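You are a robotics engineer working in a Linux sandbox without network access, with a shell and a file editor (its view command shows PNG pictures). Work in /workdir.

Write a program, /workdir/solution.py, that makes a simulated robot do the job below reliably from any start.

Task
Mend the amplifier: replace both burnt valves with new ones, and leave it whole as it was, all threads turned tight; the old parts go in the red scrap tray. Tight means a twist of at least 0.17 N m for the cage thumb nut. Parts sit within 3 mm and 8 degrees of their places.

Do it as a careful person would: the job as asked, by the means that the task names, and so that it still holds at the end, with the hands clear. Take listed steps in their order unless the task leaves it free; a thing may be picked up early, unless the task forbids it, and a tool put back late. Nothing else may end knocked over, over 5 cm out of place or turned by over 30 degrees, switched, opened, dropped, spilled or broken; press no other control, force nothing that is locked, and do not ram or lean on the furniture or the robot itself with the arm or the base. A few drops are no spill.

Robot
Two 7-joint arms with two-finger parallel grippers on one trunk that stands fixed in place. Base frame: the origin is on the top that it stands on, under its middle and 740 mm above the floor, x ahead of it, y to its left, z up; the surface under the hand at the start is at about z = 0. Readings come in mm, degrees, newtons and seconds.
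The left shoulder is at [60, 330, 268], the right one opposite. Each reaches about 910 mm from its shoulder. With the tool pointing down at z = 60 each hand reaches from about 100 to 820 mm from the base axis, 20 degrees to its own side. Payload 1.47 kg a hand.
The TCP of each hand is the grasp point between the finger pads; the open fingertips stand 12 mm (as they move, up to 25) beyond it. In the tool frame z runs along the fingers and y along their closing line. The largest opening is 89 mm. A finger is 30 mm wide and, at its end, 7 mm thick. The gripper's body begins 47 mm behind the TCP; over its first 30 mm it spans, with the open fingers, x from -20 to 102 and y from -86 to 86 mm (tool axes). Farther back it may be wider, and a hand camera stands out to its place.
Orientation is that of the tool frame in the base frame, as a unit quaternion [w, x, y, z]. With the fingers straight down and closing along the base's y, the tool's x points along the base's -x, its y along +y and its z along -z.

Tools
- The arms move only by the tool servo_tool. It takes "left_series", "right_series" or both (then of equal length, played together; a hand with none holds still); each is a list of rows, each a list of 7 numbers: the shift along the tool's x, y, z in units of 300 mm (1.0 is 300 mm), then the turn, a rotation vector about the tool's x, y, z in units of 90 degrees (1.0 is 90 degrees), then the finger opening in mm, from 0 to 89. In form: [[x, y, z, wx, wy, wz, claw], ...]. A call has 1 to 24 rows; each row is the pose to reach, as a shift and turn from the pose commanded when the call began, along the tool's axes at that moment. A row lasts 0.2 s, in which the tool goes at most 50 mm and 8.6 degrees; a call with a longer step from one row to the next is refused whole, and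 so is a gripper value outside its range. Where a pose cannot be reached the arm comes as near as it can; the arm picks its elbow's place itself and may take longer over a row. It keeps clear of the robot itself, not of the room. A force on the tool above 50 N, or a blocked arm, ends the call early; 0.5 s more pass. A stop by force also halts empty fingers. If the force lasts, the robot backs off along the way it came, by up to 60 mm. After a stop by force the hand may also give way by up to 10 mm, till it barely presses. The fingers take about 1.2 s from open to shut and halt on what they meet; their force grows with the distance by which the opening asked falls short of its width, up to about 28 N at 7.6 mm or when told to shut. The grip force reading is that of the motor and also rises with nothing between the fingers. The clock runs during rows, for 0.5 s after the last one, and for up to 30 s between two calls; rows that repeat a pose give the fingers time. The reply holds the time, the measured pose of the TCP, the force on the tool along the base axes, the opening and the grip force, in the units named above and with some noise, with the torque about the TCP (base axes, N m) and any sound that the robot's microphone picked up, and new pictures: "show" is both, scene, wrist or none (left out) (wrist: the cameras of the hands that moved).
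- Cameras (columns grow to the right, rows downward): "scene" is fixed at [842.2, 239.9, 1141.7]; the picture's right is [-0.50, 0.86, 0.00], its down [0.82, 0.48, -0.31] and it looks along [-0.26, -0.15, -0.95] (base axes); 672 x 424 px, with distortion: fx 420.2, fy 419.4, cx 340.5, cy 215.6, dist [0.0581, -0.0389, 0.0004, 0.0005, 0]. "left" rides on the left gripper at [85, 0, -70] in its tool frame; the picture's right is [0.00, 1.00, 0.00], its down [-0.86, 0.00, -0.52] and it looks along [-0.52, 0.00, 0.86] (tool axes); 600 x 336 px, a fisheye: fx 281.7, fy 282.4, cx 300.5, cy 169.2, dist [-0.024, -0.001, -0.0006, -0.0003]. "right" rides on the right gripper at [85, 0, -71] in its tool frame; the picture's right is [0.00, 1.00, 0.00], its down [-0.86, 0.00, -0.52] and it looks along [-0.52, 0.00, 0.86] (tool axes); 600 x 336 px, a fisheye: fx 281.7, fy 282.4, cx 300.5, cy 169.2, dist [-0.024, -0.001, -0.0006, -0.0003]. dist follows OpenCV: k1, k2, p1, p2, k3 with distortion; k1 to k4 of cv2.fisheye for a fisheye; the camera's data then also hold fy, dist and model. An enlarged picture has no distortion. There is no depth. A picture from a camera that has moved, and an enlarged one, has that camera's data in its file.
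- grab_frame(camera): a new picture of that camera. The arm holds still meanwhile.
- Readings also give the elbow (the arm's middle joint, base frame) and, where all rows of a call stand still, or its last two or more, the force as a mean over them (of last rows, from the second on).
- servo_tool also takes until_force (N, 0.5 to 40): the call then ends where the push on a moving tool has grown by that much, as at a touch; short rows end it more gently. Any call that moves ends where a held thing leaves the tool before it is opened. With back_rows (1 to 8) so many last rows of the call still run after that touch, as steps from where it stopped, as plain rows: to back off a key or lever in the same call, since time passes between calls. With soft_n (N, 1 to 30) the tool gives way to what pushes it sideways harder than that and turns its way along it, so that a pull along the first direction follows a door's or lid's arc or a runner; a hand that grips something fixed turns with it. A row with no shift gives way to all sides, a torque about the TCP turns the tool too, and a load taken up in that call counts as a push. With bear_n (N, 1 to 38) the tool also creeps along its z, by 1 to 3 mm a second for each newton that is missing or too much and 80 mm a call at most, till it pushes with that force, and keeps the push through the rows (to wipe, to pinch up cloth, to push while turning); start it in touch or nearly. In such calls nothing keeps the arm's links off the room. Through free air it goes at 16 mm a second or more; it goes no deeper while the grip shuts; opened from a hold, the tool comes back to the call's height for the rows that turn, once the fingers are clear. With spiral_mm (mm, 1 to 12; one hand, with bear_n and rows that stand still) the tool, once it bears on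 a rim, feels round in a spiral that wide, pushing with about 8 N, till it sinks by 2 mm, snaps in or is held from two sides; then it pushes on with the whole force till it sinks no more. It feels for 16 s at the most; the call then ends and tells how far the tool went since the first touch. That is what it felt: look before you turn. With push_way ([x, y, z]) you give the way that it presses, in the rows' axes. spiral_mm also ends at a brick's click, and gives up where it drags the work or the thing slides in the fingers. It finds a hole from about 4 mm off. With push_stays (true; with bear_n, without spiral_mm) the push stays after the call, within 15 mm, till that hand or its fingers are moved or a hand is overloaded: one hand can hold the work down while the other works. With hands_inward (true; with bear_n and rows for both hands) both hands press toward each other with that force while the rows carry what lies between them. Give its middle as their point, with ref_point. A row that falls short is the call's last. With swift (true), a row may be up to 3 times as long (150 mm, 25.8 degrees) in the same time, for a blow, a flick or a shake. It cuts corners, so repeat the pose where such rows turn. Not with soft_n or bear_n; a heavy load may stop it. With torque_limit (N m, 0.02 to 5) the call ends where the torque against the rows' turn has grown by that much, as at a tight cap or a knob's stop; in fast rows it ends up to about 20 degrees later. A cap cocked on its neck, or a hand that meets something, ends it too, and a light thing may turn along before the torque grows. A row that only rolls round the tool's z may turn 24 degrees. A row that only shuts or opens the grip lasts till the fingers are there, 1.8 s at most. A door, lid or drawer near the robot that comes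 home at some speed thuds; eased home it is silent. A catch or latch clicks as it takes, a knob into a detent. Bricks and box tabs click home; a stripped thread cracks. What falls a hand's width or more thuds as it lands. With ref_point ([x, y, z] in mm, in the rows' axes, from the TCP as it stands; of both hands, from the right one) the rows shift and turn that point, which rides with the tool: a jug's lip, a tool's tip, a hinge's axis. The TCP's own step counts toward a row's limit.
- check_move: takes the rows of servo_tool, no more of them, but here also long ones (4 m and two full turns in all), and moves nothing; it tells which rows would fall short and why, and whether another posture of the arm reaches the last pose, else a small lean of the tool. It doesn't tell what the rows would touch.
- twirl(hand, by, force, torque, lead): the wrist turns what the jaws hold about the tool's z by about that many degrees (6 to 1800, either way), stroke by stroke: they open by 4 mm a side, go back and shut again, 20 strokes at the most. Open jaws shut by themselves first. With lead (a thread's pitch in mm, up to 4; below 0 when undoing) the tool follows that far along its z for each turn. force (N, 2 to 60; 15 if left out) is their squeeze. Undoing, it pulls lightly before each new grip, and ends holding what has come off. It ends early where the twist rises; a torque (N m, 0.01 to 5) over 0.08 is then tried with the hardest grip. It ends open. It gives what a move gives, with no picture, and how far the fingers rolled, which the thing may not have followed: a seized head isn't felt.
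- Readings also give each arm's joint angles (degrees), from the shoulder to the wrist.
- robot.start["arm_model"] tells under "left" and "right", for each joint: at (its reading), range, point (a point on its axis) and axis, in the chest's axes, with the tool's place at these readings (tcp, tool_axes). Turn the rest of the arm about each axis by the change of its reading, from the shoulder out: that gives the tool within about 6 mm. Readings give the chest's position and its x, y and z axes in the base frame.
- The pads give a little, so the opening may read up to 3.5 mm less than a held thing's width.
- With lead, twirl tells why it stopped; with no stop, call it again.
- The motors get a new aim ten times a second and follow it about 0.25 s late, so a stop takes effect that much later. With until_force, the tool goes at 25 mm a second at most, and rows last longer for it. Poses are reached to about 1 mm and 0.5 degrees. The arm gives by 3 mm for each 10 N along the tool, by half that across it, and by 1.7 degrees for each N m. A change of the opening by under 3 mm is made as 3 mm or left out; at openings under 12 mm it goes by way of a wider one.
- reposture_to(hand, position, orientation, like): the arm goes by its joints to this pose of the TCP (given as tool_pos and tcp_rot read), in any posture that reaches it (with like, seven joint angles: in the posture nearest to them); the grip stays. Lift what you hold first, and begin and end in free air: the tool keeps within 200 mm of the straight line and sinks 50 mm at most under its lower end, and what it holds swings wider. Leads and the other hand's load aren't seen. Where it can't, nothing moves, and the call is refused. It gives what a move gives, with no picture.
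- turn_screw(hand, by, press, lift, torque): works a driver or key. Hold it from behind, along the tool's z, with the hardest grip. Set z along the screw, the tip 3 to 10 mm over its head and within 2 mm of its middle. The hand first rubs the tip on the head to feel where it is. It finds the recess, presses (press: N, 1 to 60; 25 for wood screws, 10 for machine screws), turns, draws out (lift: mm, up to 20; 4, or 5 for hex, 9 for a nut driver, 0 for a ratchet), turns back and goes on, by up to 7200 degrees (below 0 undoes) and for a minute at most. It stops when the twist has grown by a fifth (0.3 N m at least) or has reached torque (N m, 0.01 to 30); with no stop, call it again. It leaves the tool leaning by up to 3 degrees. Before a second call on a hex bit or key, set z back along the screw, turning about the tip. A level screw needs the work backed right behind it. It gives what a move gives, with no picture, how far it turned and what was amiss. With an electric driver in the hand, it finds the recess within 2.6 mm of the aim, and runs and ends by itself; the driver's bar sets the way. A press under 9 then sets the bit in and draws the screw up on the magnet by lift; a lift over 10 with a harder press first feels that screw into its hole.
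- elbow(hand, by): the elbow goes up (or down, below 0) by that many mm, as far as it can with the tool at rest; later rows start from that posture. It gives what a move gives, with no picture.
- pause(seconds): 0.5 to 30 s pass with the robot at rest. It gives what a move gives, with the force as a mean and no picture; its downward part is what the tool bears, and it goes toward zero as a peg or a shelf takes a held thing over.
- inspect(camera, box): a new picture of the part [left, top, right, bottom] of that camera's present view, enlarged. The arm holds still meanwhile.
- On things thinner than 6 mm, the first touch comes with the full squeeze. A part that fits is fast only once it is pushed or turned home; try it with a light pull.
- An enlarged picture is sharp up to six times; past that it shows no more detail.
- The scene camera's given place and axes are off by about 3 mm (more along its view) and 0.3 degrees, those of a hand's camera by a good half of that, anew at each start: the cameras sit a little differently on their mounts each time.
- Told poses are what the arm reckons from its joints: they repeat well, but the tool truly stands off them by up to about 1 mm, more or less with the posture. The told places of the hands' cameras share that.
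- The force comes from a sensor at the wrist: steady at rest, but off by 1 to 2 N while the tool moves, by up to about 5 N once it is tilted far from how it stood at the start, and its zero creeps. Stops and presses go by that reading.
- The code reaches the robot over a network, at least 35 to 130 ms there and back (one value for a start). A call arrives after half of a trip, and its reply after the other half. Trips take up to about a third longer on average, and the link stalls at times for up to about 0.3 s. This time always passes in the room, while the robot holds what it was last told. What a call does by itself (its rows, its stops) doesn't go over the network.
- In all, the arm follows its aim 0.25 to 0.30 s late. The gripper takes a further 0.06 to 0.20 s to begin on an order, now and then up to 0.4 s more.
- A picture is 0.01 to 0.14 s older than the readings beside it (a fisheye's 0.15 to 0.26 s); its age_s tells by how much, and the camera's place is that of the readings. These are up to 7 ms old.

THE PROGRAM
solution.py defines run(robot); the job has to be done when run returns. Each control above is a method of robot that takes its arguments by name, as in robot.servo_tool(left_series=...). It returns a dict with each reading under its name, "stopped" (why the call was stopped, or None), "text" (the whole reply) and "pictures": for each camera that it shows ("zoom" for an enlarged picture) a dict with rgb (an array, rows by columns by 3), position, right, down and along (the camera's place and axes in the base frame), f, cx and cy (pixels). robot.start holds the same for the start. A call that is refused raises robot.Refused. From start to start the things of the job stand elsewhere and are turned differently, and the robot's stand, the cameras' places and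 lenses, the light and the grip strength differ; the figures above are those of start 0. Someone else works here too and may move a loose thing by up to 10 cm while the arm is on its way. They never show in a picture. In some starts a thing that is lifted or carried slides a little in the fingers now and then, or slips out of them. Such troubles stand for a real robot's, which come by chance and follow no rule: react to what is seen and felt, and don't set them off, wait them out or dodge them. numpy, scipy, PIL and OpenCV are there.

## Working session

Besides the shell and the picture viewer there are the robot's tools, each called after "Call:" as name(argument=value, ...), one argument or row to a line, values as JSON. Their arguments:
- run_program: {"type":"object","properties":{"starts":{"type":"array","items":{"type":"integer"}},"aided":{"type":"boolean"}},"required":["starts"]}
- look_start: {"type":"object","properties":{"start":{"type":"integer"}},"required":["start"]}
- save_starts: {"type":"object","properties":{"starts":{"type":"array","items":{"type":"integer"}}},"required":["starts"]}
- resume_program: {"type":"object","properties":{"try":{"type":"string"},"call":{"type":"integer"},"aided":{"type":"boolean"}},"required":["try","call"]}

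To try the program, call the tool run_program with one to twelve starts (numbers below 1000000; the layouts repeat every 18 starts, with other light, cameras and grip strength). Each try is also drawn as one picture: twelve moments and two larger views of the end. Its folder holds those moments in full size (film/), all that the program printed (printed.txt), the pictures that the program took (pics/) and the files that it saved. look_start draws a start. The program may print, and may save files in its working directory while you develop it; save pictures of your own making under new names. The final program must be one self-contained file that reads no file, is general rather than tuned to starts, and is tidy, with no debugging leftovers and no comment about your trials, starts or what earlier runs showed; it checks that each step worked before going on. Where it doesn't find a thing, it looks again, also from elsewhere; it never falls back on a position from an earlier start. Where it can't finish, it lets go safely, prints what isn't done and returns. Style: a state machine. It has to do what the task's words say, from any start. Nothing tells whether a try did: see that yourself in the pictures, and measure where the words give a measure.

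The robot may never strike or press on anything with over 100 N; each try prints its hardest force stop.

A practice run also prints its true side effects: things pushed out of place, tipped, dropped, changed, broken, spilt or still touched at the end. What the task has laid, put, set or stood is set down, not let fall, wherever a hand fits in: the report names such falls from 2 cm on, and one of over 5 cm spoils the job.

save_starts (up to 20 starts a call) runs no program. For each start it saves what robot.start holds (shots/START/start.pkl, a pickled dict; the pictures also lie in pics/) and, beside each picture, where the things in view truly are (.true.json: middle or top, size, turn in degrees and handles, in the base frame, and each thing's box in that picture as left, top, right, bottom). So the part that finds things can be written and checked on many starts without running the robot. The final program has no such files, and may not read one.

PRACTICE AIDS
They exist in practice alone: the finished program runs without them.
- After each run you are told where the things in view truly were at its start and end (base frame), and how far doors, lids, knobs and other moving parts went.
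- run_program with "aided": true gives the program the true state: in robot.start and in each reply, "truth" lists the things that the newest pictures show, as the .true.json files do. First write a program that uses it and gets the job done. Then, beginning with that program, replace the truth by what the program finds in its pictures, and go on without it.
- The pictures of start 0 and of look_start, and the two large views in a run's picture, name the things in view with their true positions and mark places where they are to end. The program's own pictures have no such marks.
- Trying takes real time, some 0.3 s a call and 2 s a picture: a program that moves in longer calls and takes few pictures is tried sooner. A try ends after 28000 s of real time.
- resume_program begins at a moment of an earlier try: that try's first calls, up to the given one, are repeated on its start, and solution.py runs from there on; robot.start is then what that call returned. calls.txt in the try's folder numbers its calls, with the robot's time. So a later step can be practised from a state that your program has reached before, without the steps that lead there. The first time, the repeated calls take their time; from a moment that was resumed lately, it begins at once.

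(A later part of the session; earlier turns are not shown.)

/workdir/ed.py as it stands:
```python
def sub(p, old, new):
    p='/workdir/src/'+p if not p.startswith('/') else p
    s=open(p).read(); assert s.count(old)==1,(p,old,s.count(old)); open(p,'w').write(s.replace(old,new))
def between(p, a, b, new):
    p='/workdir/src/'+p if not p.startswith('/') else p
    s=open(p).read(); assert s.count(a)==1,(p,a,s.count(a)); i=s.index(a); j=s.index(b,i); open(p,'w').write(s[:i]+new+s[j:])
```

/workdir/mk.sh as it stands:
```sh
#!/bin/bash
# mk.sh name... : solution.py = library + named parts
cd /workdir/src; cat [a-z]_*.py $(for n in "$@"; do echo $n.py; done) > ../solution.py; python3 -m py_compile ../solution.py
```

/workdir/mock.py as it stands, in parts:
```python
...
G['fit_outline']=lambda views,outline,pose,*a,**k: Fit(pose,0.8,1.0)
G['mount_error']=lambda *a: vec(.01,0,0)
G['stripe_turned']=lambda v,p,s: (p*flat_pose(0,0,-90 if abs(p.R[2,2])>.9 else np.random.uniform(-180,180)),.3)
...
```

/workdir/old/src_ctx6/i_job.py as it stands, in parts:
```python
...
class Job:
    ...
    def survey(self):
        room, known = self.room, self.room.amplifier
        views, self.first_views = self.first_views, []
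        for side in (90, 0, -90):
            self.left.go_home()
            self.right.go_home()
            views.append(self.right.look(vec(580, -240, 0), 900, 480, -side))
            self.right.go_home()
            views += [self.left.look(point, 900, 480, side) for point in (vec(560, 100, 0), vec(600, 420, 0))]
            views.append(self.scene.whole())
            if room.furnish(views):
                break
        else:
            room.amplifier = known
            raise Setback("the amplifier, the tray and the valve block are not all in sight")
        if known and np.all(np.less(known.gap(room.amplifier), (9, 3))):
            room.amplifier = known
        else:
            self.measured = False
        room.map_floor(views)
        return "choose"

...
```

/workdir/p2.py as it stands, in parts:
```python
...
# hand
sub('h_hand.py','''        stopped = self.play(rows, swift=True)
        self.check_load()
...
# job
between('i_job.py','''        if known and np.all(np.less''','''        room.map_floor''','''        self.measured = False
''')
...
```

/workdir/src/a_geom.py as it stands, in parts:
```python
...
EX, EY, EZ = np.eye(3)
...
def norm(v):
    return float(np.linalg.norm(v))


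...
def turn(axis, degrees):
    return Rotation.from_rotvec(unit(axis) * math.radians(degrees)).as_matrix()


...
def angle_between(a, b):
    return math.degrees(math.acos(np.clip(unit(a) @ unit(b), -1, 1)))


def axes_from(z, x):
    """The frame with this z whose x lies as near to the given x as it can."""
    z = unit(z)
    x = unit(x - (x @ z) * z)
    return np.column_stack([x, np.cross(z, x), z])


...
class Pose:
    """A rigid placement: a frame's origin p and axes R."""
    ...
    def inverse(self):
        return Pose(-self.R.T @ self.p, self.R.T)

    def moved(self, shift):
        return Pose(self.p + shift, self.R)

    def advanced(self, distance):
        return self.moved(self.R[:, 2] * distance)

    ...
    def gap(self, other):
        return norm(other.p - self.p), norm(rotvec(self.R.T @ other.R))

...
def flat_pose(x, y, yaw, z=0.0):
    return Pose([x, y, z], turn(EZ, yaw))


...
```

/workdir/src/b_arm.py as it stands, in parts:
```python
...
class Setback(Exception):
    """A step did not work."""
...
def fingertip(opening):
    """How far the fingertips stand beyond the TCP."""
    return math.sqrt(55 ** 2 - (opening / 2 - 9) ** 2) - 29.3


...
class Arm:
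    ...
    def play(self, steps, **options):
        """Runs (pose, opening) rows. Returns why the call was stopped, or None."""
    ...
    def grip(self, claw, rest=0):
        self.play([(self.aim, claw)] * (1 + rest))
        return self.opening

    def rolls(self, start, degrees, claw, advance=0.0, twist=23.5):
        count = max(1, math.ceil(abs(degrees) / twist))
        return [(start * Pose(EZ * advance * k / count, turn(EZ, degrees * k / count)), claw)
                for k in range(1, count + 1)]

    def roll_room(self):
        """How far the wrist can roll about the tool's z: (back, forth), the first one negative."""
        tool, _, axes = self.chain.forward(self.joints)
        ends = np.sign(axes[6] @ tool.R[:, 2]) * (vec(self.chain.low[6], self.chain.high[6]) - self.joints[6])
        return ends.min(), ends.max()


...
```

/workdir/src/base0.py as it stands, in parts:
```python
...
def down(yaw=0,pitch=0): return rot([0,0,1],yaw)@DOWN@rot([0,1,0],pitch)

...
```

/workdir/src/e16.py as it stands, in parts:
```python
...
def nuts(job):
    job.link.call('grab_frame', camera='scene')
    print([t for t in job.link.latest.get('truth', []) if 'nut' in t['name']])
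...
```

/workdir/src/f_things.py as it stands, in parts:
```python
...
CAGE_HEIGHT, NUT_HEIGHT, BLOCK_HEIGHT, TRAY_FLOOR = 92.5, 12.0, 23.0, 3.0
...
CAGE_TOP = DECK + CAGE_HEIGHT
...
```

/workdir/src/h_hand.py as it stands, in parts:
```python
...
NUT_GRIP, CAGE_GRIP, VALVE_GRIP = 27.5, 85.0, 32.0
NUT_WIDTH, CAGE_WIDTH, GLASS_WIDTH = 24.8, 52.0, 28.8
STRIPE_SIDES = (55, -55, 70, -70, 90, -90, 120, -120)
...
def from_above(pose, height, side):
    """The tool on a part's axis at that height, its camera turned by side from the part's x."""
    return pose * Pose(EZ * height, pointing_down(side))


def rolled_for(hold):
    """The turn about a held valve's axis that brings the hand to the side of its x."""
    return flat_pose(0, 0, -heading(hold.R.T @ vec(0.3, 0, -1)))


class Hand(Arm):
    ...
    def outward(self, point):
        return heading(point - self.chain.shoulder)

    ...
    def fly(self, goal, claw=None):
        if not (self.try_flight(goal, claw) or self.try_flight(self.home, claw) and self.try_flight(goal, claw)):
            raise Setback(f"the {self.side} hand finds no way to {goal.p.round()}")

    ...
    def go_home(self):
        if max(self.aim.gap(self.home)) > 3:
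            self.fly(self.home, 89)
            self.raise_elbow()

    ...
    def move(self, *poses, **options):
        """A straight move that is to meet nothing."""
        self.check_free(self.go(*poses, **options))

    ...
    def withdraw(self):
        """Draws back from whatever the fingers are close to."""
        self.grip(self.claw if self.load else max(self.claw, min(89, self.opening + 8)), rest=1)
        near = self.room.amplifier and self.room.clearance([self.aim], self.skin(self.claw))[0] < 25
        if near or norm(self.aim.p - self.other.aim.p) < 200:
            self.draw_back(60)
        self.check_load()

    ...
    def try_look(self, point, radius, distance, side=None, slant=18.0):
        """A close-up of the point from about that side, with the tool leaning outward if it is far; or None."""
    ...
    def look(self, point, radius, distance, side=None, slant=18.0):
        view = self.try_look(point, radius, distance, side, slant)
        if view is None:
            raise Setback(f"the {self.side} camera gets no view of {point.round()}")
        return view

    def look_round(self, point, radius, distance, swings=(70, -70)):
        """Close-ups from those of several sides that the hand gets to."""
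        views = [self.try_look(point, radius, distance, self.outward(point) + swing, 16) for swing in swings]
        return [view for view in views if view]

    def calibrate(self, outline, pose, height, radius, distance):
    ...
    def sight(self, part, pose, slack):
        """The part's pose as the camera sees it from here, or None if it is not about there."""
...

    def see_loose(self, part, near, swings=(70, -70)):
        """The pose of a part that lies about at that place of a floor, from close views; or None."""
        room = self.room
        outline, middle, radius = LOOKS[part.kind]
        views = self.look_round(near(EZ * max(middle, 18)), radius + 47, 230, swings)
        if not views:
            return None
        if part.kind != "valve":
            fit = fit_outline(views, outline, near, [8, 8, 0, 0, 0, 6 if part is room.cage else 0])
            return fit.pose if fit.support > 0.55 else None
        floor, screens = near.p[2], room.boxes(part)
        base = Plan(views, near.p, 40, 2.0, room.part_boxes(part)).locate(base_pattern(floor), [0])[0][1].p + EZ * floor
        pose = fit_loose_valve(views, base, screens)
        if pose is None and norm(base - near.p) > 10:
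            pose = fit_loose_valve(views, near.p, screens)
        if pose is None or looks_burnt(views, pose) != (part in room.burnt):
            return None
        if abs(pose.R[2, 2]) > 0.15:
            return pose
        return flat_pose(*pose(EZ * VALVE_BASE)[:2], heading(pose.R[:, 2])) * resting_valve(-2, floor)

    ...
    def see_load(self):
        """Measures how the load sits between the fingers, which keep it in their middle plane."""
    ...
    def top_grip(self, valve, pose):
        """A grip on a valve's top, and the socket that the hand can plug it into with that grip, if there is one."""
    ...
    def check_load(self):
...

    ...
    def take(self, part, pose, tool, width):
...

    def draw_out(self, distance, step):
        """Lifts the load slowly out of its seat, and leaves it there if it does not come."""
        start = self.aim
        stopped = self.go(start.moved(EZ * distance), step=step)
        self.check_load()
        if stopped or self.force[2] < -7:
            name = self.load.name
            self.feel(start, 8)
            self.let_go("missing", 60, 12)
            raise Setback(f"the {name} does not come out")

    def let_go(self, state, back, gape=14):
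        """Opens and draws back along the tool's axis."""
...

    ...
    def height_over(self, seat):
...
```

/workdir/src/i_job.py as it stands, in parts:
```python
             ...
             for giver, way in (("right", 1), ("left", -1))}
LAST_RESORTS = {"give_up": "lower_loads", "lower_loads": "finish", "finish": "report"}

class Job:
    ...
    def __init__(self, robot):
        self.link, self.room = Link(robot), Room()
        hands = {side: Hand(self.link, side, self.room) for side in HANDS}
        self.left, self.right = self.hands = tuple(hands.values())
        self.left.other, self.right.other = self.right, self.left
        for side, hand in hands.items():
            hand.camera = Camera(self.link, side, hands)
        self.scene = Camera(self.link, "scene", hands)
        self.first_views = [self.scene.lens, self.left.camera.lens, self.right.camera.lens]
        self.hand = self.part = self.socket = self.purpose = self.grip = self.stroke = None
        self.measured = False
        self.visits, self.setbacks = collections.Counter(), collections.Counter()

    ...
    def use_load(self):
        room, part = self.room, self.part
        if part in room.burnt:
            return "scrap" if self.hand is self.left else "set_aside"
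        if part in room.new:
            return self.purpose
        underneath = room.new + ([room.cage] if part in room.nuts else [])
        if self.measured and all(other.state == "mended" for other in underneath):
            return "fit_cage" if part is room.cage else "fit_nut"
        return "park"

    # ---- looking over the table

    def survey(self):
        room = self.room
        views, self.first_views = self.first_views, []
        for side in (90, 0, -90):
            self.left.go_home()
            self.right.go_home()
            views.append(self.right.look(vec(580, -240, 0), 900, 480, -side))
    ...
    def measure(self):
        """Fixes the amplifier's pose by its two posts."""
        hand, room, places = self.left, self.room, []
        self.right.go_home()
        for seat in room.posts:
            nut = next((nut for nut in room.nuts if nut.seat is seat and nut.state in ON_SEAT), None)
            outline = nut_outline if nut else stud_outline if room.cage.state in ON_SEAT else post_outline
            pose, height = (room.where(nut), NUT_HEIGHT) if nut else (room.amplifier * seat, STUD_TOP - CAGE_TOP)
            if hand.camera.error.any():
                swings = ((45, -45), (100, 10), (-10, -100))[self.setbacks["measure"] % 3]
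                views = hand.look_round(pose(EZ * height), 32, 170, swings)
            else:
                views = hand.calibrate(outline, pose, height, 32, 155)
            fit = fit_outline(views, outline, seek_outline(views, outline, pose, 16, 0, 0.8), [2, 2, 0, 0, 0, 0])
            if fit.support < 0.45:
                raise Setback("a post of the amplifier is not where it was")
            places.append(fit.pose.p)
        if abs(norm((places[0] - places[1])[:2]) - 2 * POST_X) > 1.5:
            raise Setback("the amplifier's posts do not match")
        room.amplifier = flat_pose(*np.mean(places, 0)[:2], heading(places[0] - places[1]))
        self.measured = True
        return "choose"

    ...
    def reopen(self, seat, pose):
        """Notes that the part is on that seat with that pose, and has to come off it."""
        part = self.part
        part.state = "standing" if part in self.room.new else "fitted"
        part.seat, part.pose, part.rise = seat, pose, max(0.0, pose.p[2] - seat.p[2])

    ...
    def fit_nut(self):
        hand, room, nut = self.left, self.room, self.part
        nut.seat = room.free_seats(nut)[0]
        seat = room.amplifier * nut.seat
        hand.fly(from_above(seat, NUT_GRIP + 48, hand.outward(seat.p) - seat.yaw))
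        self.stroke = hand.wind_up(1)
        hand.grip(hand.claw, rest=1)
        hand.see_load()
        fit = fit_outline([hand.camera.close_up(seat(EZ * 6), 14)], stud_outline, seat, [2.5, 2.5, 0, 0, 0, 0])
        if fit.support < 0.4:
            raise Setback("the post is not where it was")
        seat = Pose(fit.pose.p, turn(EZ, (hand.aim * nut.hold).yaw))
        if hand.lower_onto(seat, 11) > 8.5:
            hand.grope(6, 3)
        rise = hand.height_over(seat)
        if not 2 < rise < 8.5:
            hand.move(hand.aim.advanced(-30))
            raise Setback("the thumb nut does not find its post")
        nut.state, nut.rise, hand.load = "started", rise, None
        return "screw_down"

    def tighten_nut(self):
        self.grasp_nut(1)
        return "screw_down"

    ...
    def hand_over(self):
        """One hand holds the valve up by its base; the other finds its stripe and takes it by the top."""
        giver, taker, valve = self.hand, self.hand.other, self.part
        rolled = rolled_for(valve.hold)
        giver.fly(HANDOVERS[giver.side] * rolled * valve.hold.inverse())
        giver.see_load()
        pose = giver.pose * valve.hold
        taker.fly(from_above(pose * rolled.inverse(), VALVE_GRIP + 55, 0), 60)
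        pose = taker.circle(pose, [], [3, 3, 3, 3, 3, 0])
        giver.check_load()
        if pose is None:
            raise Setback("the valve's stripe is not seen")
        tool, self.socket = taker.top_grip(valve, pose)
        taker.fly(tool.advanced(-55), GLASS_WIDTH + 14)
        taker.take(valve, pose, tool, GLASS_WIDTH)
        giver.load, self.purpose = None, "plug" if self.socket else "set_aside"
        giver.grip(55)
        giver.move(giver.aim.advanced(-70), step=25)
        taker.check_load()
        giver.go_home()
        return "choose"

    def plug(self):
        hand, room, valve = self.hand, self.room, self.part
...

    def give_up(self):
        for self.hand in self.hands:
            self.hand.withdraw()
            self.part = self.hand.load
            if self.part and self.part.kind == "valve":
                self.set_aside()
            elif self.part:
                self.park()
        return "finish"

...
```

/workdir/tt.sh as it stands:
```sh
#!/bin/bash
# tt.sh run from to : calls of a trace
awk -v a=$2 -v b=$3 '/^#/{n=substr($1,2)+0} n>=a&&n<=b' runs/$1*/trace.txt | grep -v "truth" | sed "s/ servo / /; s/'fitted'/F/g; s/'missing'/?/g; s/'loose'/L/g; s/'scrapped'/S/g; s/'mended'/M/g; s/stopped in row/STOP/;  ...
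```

```bash
cd /workdir; cat > p3.py <<'E'
from ed import *
sub('h_hand.py','''    def draw_out(self''','''    def take_over(self, part, pose, tool, width):
        """Takes the other hand's load; that hand opens and draws back."""
        giver = self.other
        self.take(part, pose, tool, width)
        giver.load = None
        giver.grip(giver.opening + 23)
        giver.move(giver.aim.advanced(-65), step=25)
        self.check_load()

    def draw_out(self''')
sub('h_hand.py','''def rolled_for(''','''def by_the_edge(pose, reach):
    """The tool over a nut, with the pads reaching only so far past its middle along its x."""
    return from_above(pose.moved(pose.R[:, 0] * (reach - PAD_HALF)), NUT_GRIP, 180)


def rolled_for(''')
sub('h_hand.py','NUT_WIDTH, CAGE_WIDTH, GLASS_WIDTH = 24.8, 52.0, 28.8','NUT_WIDTH, CAGE_WIDTH, GLASS_WIDTH, PAD_HALF = 24.8, 52.0, 28.8, 15.0')
sub('h_hand.py','''        views = [self.try_look(point, radius, distance, self.outward(point) + swing, 16) for swing in swings]
        return [view for view in views if view]
''','''        views = [self.try_look(point, radius, distance, self.outward(point) + swing, 16) for swing in swings]
        return [view for view in views if view]
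''')
sub('i_job.py','''                views = hand.look_round(pose(EZ * height), 32, 170, swings)
''','''                views = [hand.look(pose(EZ * height), 32, 170, hand.outward(pose.p) + swing, 16) for swing in swings]
''')
sub('i_job.py','''LAST_RESORTS =''','''TURNOVER, FINGER_GAP = Pose((500, -60, 280), axes_from(EY + EZ, EZ) @ turn(EX, -35)), 2.5
LAST_RESORTS =''')
between('i_job.py','''        if part in room.new:
            return self.purpose''','''    # ---- looking over the table''','''        if part in room.new:
            return "measure" if self.purpose == "plug" and not self.measured else self.purpose
        if self.hand is self.right:
            return "take_nut_back"
        if any(other.state != "mended" for other in room.new + [room.cage] if other is not part):
            return "park"
        if part is room.cage:
            return "fit_cage" if self.measured else "park"
        return "fit_nut" if self.measured else "measure"

''')
sub('i_job.py','''        room = self.room
        views, self.first_views''','''        room, known = self.room, self.room.amplifier
        views, self.first_views''')
sub('i_job.py','''        self.measured = False
        room.map_floor''','''        if known and np.all(np.less(known.gap(room.amplifier), (9, 3))):
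            room.amplifier = known
        room.map_floor''')
between('i_job.py','''        rise = hand.height_over(seat)
        if not 2 <''','''    def tighten_nut''','''        rise, held = hand.height_over(seat), nut.hold.inverse()
        if rise <= 2 and self.visits["take_nut_edge"] < 6:
            return "take_nut_edge"
        if not 2 < rise < 8.5:
            hand.move(hand.aim.advanced(-30))
            raise Setback("the thumb nut does not find its post")
        nut.rise = rise
        if norm(held.p - EZ * NUT_GRIP) > 2.5 or angle_between(held.R[:, 2], -EZ) > 3.5:
            hand.let_go("started", 45, 8)
            return "choose"
        nut.state, hand.load = "started", None
        return "screw_down"

    def take_nut_edge(self):
        """A nut that slides over its thread is upside down. Takes it anew so that a part of it stands out sideways."""
        hand, nut = self.left, self.part
        pose = flat_pose(*(hand.pose * nut.hold).p[:2], hand.aim.yaw + 180, CAGE_TOP)
        hand.let_go("fitted", 15, 10)
        hand.take(nut, pose, by_the_edge(pose, 4), NUT_WIDTH)
        hand.draw_out(20, 5)
        return "turn_nut_over"

    def turn_nut_over(self):
        """The right hand takes the nut by its faces and rolls half a turn."""
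        giver, taker, nut = self.left, self.right, self.part
        giver.fly(TURNOVER * nut.hold.inverse())
        giver.see_load()
        pose, tips = giver.pose * nut.hold, PAD_HALF + nut.hold(EZ * NUT_HEIGHT / 2)[0] + FINGER_GAP
        if tips > 9.5:
            raise Setback("too little of the thumb nut stands out")
        tool = pose * Pose((tips + fingertip(NUT_HEIGHT), 0, NUT_HEIGHT / 2), axes_from(-EX, EY))
        taker.fly(tool.advanced(-45), NUT_HEIGHT + 14)
        taker.take_over(nut, pose, tool, NUT_HEIGHT)
        taker.play(taker.rolls(taker.aim, math.copysign(180, sum(taker.roll_room())), taker.claw))
        nut.hold *= Pose(EZ * NUT_HEIGHT, turn(EX, 180))
        return "take_nut_back"

    def take_nut_back(self):
        giver, taker, nut = self.right, self.left, self.part
        giver.fly(TURNOVER * nut.hold.inverse())
        pose, reach = giver.pose * nut.hold, nut.hold.p[2] - fingertip(NUT_HEIGHT) - FINGER_GAP
        taker.fly(by_the_edge(pose, reach).advanced(-45), NUT_WIDTH + 14)
        seen = taker.sight(nut, pose, [3, 4, 0, 0, 0, 0])
        giver.check_load()
        if seen is None:
            raise Setback("the thumb nut is not seen in the right hand")
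        aside = (seen.p - pose.p) @ pose.R[:, 1] * pose.R[:, 1]
        taker.take_over(nut, seen, by_the_edge(pose.moved(aside), reach), NUT_WIDTH)
        giver.go_home()
        return "choose"

''')
between('i_job.py','''        taker.take(valve, pose, tool, GLASS_WIDTH)
        giver.load, self.purpose''','''        giver.go_home()
        return "choose"

    def plug''','''        taker.take_over(valve, pose, tool, GLASS_WIDTH)
''')
sub('i_job.py','''        tool, self.socket = taker.top_grip(valve, pose)
        taker.fly(tool.advanced(-55), GLASS_WIDTH + 14)
        taker.take_over(valve, pose, tool, GLASS_WIDTH)
''','''        tool, self.socket = taker.top_grip(valve, pose)
        taker.fly(tool.advanced(-55), GLASS_WIDTH + 14)
        try:
            taker.take_over(valve, pose, tool, GLASS_WIDTH)
        finally:
            if taker.load:
                self.purpose = "plug" if self.socket else "set_aside"
''')
between('i_job.py','''        part = self.part
        if part:
            part.misses''','''    def give_up''','''        part, self.measured = self.part, False
        if part:
            part.misses += 1
            if part.state in ("loose", "stray", "standing"):
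                part.state = "missing"
            elif part.state == "held" and part.misses % 3 == 0:
                self.purpose = "set_aside"
        for hand in self.hands:
            hand.withdraw()
        return "choose" if self.left.load is self.room.cage and part.misses % 2 else "survey"

''')
E
python3 p3.py; grep -n "purpose" src/*.py
```

```text
src/i_job.py:27:        self.hand = self.part = self.socket = self.purpose = self.grip = self.stroke = None
src/i_job.py:72:            return "measure" if self.purpose == "plug" and not self.measured else self.purpose
src/i_job.py:512:        self.purpose = "plug" if self.socket else "set_aside"
src/i_job.py:524:        for self.hand, uses, self.purpose in ways:
src/i_job.py:614:                self.purpose = "plug" if self.socket else "set_aside"
src/i_job.py:684:                self.purpose = "set_aside"
```

```bash
cd /workdir; cat > p4.py <<'E'
from ed import *
sub('i_job.py','''        try:
            taker.take_over(valve, pose, tool, GLASS_WIDTH)
        finally:
            if taker.load:
                self.purpose = "plug" if self.socket else "set_aside"
''','''        taker.take_over(valve, pose, tool, GLASS_WIDTH)
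        self.purpose = "plug" if self.socket else "set_aside"
''')
sub('/workdir/mock.py',"G['mount_error']=","G['seek_outline']=lambda views,outline,pose,*a: pose\nG['mount_error']=")
E
python3 p4.py; cat > src/e18.py <<'E'
RESUME='025_start98/ck_059_undo_nut'; MAX_SETBACKS=2
def FIX(job, state):
    room = job.room
    for h in job.hands: h.calibrations = 0
    for v in room.new + [room.cage]: v.state = 'mended'
    for v, s in zip(room.new, room.sockets): v.seat = s
    for v in room.burnt: v.state = 'lost'
    room.nuts[1].state = 'mended'
    job.measured = False
    return 'choose'
E
./mk.sh dev e18; export OMP_NUM_THREADS=1; cat mocks.sh; ./mocks.sh 2>&1 | cut -c1-150 | grep -v " OK " ; grep -c OK m_a.txt m_b.txt
```

```text
#!/bin/bash
cd /workdir; python3 mock.py $(seq 0 17) > m_a.txt 2>&1 & 
cd /workdir; python3 mock.py $(seq 18 35) > m_b.txt 2>&1; wait
cat m_a.txt m_b.txt | grep -v "is mended" | grep -v "OK.*report \[\]$" | cut -c1-250; echo "ok: $(cat m_a.txt m_b.txt | grep -c 'OK.*report \[\]$')"; grep -h "set_aside\|<" m_a.txt m_b.txt | cut -c1-90
ok: 36
m_a.txt:18
m_b.txt:18
```

Call:
resume_program(
  try="025_start98",
  call=59,
  aided=true,
)

```text
start 98: the program ran to its end; ended at 306 s after 105 calls; force stops 0; side effects: none; picture: runs/028_start98/film.png
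truly, at the start (base frame, mm): amplifier chassis middle [463.0, 96.0, 77.0], turned 89.0 degrees; valve cage middle [456.0, 96.0, 96.0], turned 89.0 degrees; new valve middle [545.0, -296.0, 54.0], turned 95.0 degrees; new valve middle [659.0, -199.0, 15.0], turned -90.0 degrees; cage thumb nut middle [455.0, 28.0, 149.0], turned 89.0 degrees; cage thumb nut middle [457.0, 164.0, 149.0], turned 89.0 degrees; burnt valve middle [456.0, 70.0, 84.0], turned 89.0 degrees; burnt valve middle [456.0, 122.0, 84.0], turned 89.0 degrees; red scrap tray top [559.0, 403.0, 3.0], turned 90.0 degrees; amplifier leaflet middle [167.0, 6.0, 133.0], turned 91.0 degrees; valve block middle [542.0, -259.0, 12.0], turned 95.0 degrees
truly, at the end (base frame, mm): amplifier chassis middle [463.0, 96.0, 77.0], turned 89.0 degrees; valve cage middle [456.0, 96.0, 96.0], turned 89.0 degrees; new valve middle [545.0, -296.0, 54.0], turned 95.0 degrees; new valve middle [659.0, -199.0, 15.0], turned -90.0 degrees; cage thumb nut middle [455.0, 28.0, 149.0], turned 89.0 degrees; cage thumb nut middle [457.0, 164.0, 149.0], turned -108.0 degrees; burnt valve middle [456.0, 70.0, 84.0], turned 89.0 degrees; burnt valve middle [456.0, 122.0, 84.0], turned 89.0 degrees; red scrap tray top [559.0, 403.0, 3.0], turned 90.0 degrees; green band t-shirt middle [362.0, -544.0, 46.0], its own corners (two of the hem, then the upper outer ends) [[263.0, -501.0, 2.0], [295.0, -519.0, 1.0], [265.0, -583.0, 30.0], [265.0, -569.0, 4.0]], the middle of its top edge [420.0, -565.0, 79.0], 13% lying open; orange jack plug middle [298.0, 446.0, 16.0], turned 1.0 degrees; red scrap tray middle [559.0, 403.0, 15.0], turned 90.0 degrees; orange jack plug middle [264.0, 446.0, 16.0], turned 0.0 degrees; valve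 block middle [542.0, -259.0, 12.0], turned 95.0 degrees; blue jack plug middle [224.0, 446.0, 16.0], turned 178.0 degrees; orange patch cord middle [281.0, 564.0, 12.0]
Not done: burnt valve (lost), burnt valve (lost)
```

```bash
cd /workdir; ./tt.sh 028_start98 60 170 175 | sed 's/ t=[0-9.]* ([0-9]*r)//; s/ real.*//' | grep -v "inspe" | awk 'NR<=62 || NR>=96' | cut -c1-150
```

```text
#60 l[7] [420.9,149.4,246.0] F[0.0,0.1,-0.1] T[-0.03,0.01,0.0] op 88.4/0.2 j[-21,-18,44,38]
#62 l[7] [442.4,199.8,245.8] F[0.1,0.0,-0.1] T[0.0,0.02,0.01] op 88.4/0.3 j[-9,-15,26,-54]
     fit measure stud_outline sup 0.78 seen 1.00 moved [0.0, 0.3, 0.0] 0.0deg -> [456.7,163.9,142.5] yaw 89.5 z[-0.0,0.0,1.0]
#64 l[6] [417.6,22.8,247.8] F[0.2,0.0,-0.2] T[-0.01,0.03,0.0] op 88.4/0.1 j[-7,-1,47,48]
#66 l[7] [450.6,66.4,247.6] F[-0.1,0.1,-0.2] T[-0.02,-0.03,0.0] op 88.4/0.0 j[-8,0,41,-49]
     fit measure nut_outline sup 0.76 seen 1.00 moved [0.3, 0.2, 0.0] 0.0deg -> [455.1,27.8,142.5] yaw 89.5 z[0.0,0.0,1.0]
== fetch_part (call 67)
#68 l[12] [607.4,108.8,77.3] F[0.0,0.2,0.0] T[-0.03,0.0,0.01] op 44.8/0.1 j[-1,36,27,19]
     fit sight nut_outline sup 0.83 seen 1.00 moved [-0.0, 0.4, -0.0] 0.0deg -> [607.4,109.3,-0.0] yaw -0.0 z[0.0,-0.0,1.0]
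#70 l[1] [607.4,108.8,77.4] F[0.0,0.0,-0.1] T[-0.02,0.01,0.0] op 44.8/0.0 j[-1,36,27,19]
#71 l[11] [607.2,109.6,27.3] F[0.1,0.0,0.1] T[-0.02,0.01,0.0] op 44.8/0.1 j[0,41,26,21] until_force=5
#72 l[1] [607.2,109.7,27.2] F[0.2,0.2,0.1] T[-0.02,0.03,0.01] op 24.8/27.8 j[0,41,26,21]
#73 l[3] [607.3,109.8,67.4] F[0.0,0.2,-0.7] T[-0.03,0.0,0.0] op 24.8/27.7 j[-1,37,28,20]
== fit_nut (call 73)
#74 l[9] [456.9,163.5,218.2] F[0.1,0.0,-0.3] T[-0.02,0.01,0.0] op 24.8/28.3 j[-12,-8,34,-4]
#75 l[8] [456.6,163.4,217.9] F[0.1,0.0,-0.3] T[-0.01,0.01,0.01] op 24.8/27.7 j[-28,-10,49,166]
#76 l[2] [456.5,163.4,217.7] F[0.1,0.1,-0.3] T[-0.03,0.02,0.0] op 24.8/28.1 j[-28,-10,49,166]
     fit see_load nut_outline sup 0.93 seen 0.92 moved [-0.8, 0.2, -0.3] 0.6deg -> [455.2,163.8,190.2] yaw 164.9 z[0.017,-0.006,1.0]
     fit fit_nut stud_outline sup 0.92 seen 1.00 moved [-0.3, 0.4, 0.0] 0.0deg -> [456.4,164.3,142.5] yaw 89.3 z[-0.0,0.0,1.0]
#79 l[2] [457.3,163.8,186.3] F[0.0,0.0,-0.3] T[-0.01,0.0,0.01] op 24.8/28.3 j[-29,-8,50,167]
#80 l[8] [457.6,163.9,169.6] F[0.0,0.1,0.5] T[0.01,0.04,0.01] op 24.8/28.1 j[-29,-6,50,168] until_force=3 STOP 8 : FORCE
== take_nut_edge (call 80)
#81 l[1] [457.6,163.9,169.6] F[0.3,0.0,0.1] T[-0.01,0.05,0.0] op 34.8/0.0 j[-29,-6,50,168]
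#82 l[2] [457.1,163.7,184.7] F[0.0,-0.1,0.3] T[0.01,0.01,-0.01] op 34.8/0.1 j[-28,-8,50,167] until_force=6
#83 l[1] [447.7,169.8,185.0] F[0.2,0.0,-0.1] T[0.0,0.03,0.0] op 34.8/0.1 j[-28,-10,49,165]
#84 l[3] [447.2,169.5,169.8] F[0.1,0.0,0.2] T[0.0,0.01,0.0] op 34.8/0.1 j[-28,-8,49,166] until_force=5
#85 l[1] [447.2,169.5,170.0] F[0.3,-0.1,0.4] T[0.01,0.03,0.01] op 24.8/27.8 j[-28,-8,49,166]
#86 l[4] [447.0,169.6,190.3] F[0.1,0.0,-0.3] T[0.0,0.02,0.0] op 24.8/28.3 j[-27,-11,48,165]
== turn_nut_over (call 86)
#87 l[12] [516.0,-36.2,287.8] F[0.4,0.1,-0.4] T[-0.01,0.02,-0.01] op 24.8/28.1 j[-14,49,58,110]
     fit see_load nut_outline sup 0.93 seen 0.89 moved [-0.5, 0.1, 0.1] 0.7deg -> [499.8,-59.7,279.7] yaw -90.1 z[0.574,0.572,0.586]
#89 r[9] [502.6,-110.9,337.4] F[-0.8,0.6,-0.9] T[0.03,-0.07,-0.11] op 25.6/0.0 j[13,-6,-5,26]
#90 r[1] [502.6,-111.1,337.5] F[-0.8,0.6,-0.9] T[0.04,-0.07,-0.12] op 25.6/0.0 j[13,-6,-5,26]
#91 r[9] [502.7,-78.6,306.1] F[-0.6,0.7,-1.0] T[0.04,-0.05,-0.09] op 25.6/0.1 j[15,-4,-2,24] until_force=5
#92 r[1] [502.8,-78.7,305.9] F[-0.6,1.0,-0.9] T[0.09,-0.08,-0.12] op 12.0/27.7 j[15,-4,-2,24]
#93 l[1] [516.3,-36.3,287.7] F[0.5,0.1,0.1] T[0.0,0.03,-0.02] op 48.0/0.2 j[-13,49,57,110]
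#94 l[3] [553.7,1.1,325.6] F[0.4,0.1,0.0] T[-0.01,0.02,-0.02] op 48.0/0.0 j[-8,54,55,112] the left upper arm leant on something, up to 15 N
#95 r[8] [502.4,-79.5,305.5] F[-0.9,0.4,-1.2] T[0.09,-0.07,-0.12] op 12.0/28.2 j[18,-4,-5,-156]
== take_nut_back (call 95)
#96 r[3] [503.0,-79.5,305.6] F[-0.9,0.7,-0.8] T[0.02,-0.07,-0.11] op 12.0/27.7 j[18,-3,-4,-155]
#97 l[3] [541.0,-10.3,314.5] F[0.2,0.1,0.4] T[0.02,-0.01,0.0] op 38.8/0.0 j[-11,51,56,111] the left upper arm leant on something, up to 4 N
     fit sight nut_outline sup 0.72 seen 0.87 moved [-0.3, 0.1, 0.3] 0.0deg -> [498.7,-59.9,280.3] yaw -89.9 z[0.572,0.578,0.582]
#99 l[1] [541.0,-10.3,314.5] F[0.2,0.1,0.2] T[0.01,-0.01,0.0] op 38.8/0.1 j[-11,51,56,111]
#100 l[9] [514.3,-35.9,288.2] F[0.5,0.2,0.2] T[0.0,0.02,-0.01] op 38.8/0.0 j[-14,49,58,110] until_force=5
#101 l[1] [514.7,-35.9,288.1] F[1.0,-0.5,0.3] T[0.07,-0.03,-0.04] op 24.8/27.4 j[-14,49,58,110]
#102 r[1] [502.9,-79.4,305.6] F[-0.9,0.6,-0.8] T[0.03,-0.07,-0.11] op 34.4/0.1 j[18,-3,-4,-155]
#103 r[3] [503.3,-125.4,352.7] F[-1.0,0.7,-0.6] T[-0.01,-0.1,-0.12] op 34.4/0.1 j[14,-6,-8,-153]
#104 r[14] [419.4,-379.9,359.5] F[0.3,0.0,0.0] T[-0.01,0.06,-0.02] op 88.8/0.0 j[-10,-22,2,-8]
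== fit_nut (call 104)
#105 l[13] [457.1,163.9,218.2] F[0.1,-0.2,0.1] T[0.03,0.01,0.01] op 24.8/28.3 j[-79,25,109,21]
#106 l[7] [457.2,164.3,217.7] F[0.1,-0.1,0.1] T[0.02,0.01,-0.01] op 24.8/28.2 j[-103,11,129,156]
#107 l[2] [457.1,164.4,217.7] F[0.0,-0.1,0.2] T[0.02,0.0,0.0] op 24.8/27.9 j[-103,11,129,156]
     fit see_load nut_outline sup 0.93 seen 0.89 moved [-0.8, 0.1, -0.2] 1.5deg -> [463.1,155.1,190.0] yaw -54.5 z[0.014,-0.021,1.0]
     fit fit_nut stud_outline sup 0.94 seen 1.00 moved [-0.2, 0.4, -0.0] 0.0deg -> [456.6,164.2,142.5] yaw 89.3 z[0.0,-0.0,1.0]
#110 l[2] [449.8,174.1,185.7] F[0.3,-0.2,0.1] T[0.03,0.06,0.01] op 24.8/27.9 j[-104,12,127,156]
#111 l[8] [450.2,174.0,175.8] F[0.3,-0.1,0.3] T[0.02,0.04,0.0] op 24.8/27.2 j[-103,11,126,155] until_force=3 STOP 6 : FORCE
#112 l[1] [450.2,174.0,175.7] F[0.2,-0.1,0.1] T[0.02,0.03,0.01] op 32.8/0.1 j[-103,11,126,155]
#113 l[5] [449.9,175.1,220.7] F[0.0,-0.2,0.1] T[0.03,0.01,0.0] op 32.8/0.0 j[-103,16,128,158] until_force=6
== tighten_nut (call 113)
#114 l[10] [456.9,163.9,220.9] F[0.1,0.0,0.3] T[0.0,0.02,0.01] op 36.0/0.0 j[-73,32,107,26]
     fit sight nut_outline sup 0.86 seen 1.00 moved [0.2, 0.3, -0.0] 0.0deg -> [456.9,164.1,148.4] yaw 89.3 z[-0.0,0.0,1.0]
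#116 l[7] [456.5,164.1,221.2] F[0.2,-0.1,0.1] T[0.01,0.04,0.0] op 36.0/0.1 j[-98,13,124,153]
#149 l[3] [457.2,165.0,169.8] F[0.1,0.1,-0.1] T[-0.02,0.01,0.0] op 32.5/0.1 j[-95,7,118,149]
#150 l[1] [456.9,164.8,169.8] F[-1.4,-0.6,0.5] T[0.0,-0.01,-0.08] op 24.8/27.1 j[-95,8,118,149]
#151 l[24] [457.1,165.7,169.8] F[-0.8,0.3,0.1] T[-0.02,0.01,0.05] op 23.6/28.0 j[-92,8,116,122] torque_limit=0.24 STOP 6 : the torque grew by the amou
#152 l[3] [455.9,163.7,169.7] F[0.0,0.0,-0.1] T[0.0,0.01,0.0] op 32.5/0.1 j[-94,7,118,149]
#153 l[1] [457.4,163.4,171.0] F[2.7,-0.4,0.9] T[0.01,-0.04,-0.11] op 24.8/27.6 j[-94,7,118,149]
#154 l[24] [456.9,163.2,170.6] F[2.1,-1.9,-0.1] T[-0.04,-0.09,0.0] op 23.6/27.8 j[-92,8,116,122] torque_limit=0.24 STOP 7 : the torque grew by the amo
#155 l[3] [457.0,165.7,170.3] F[0.1,-0.2,0.1] T[0.03,0.02,0.01] op 32.5/0.2 j[-94,8,118,149]
#156 l[1] [456.3,165.3,170.3] F[-2.6,-1.0,0.5] T[0.0,0.01,-0.1] op 24.8/28.2 j[-94,8,118,149]
#157 l[24] [457.2,165.2,170.1] F[0.9,-1.4,0.0] T[0.07,-0.04,0.04] op 23.2/28.0 j[-92,8,116,122] torque_limit=0.24 STOP 6 : the torque grew by the amou
#158 l[3] [456.4,164.5,170.0] F[0.0,-0.1,0.0] T[0.02,-0.01,0.0] op 32.5/0.0 j[-94,8,118,150]
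#159 l[1] [456.7,164.8,169.9] F[1.7,0.5,0.0] T[0.09,-0.1,0.18] op 24.8/28.1 j[-94,8,118,150]
#160 l[24] [456.9,164.6,169.8] F[1.0,-0.4,0.1] T[0.04,-0.04,-0.21] op 24.8/27.9 j[-93,8,117,148] torque_limit=0.24 STOP 2 : the torque grew by the amo
#161 l[1] [456.8,164.6,169.7] F[0.0,-0.2,0.0] T[0.02,0.0,0.01] op 32.8/0.2 j[-93,8,117,148]
#162 l[2] [456.6,165.5,215.5] F[0.1,-0.2,0.1] T[0.02,0.02,0.0] op 32.8/0.0 j[-94,14,120,152]
== check_seat (call 162)
     fit sight nut_outline sup 0.83 seen 1.00 moved [-0.9, 1.2, 1.0] 0.0deg -> [455.8,165.0,143.5] yaw 89.3 z[0.0,-0.0,1.0]
== finish (call 163)
#164 l[8] [418.6,380.1,360.2] F[0.0,-0.2,0.0] T[0.03,0.0,0.0] op 88.8/0.2 j[-96,59,130,37]
== report (call 164)
```

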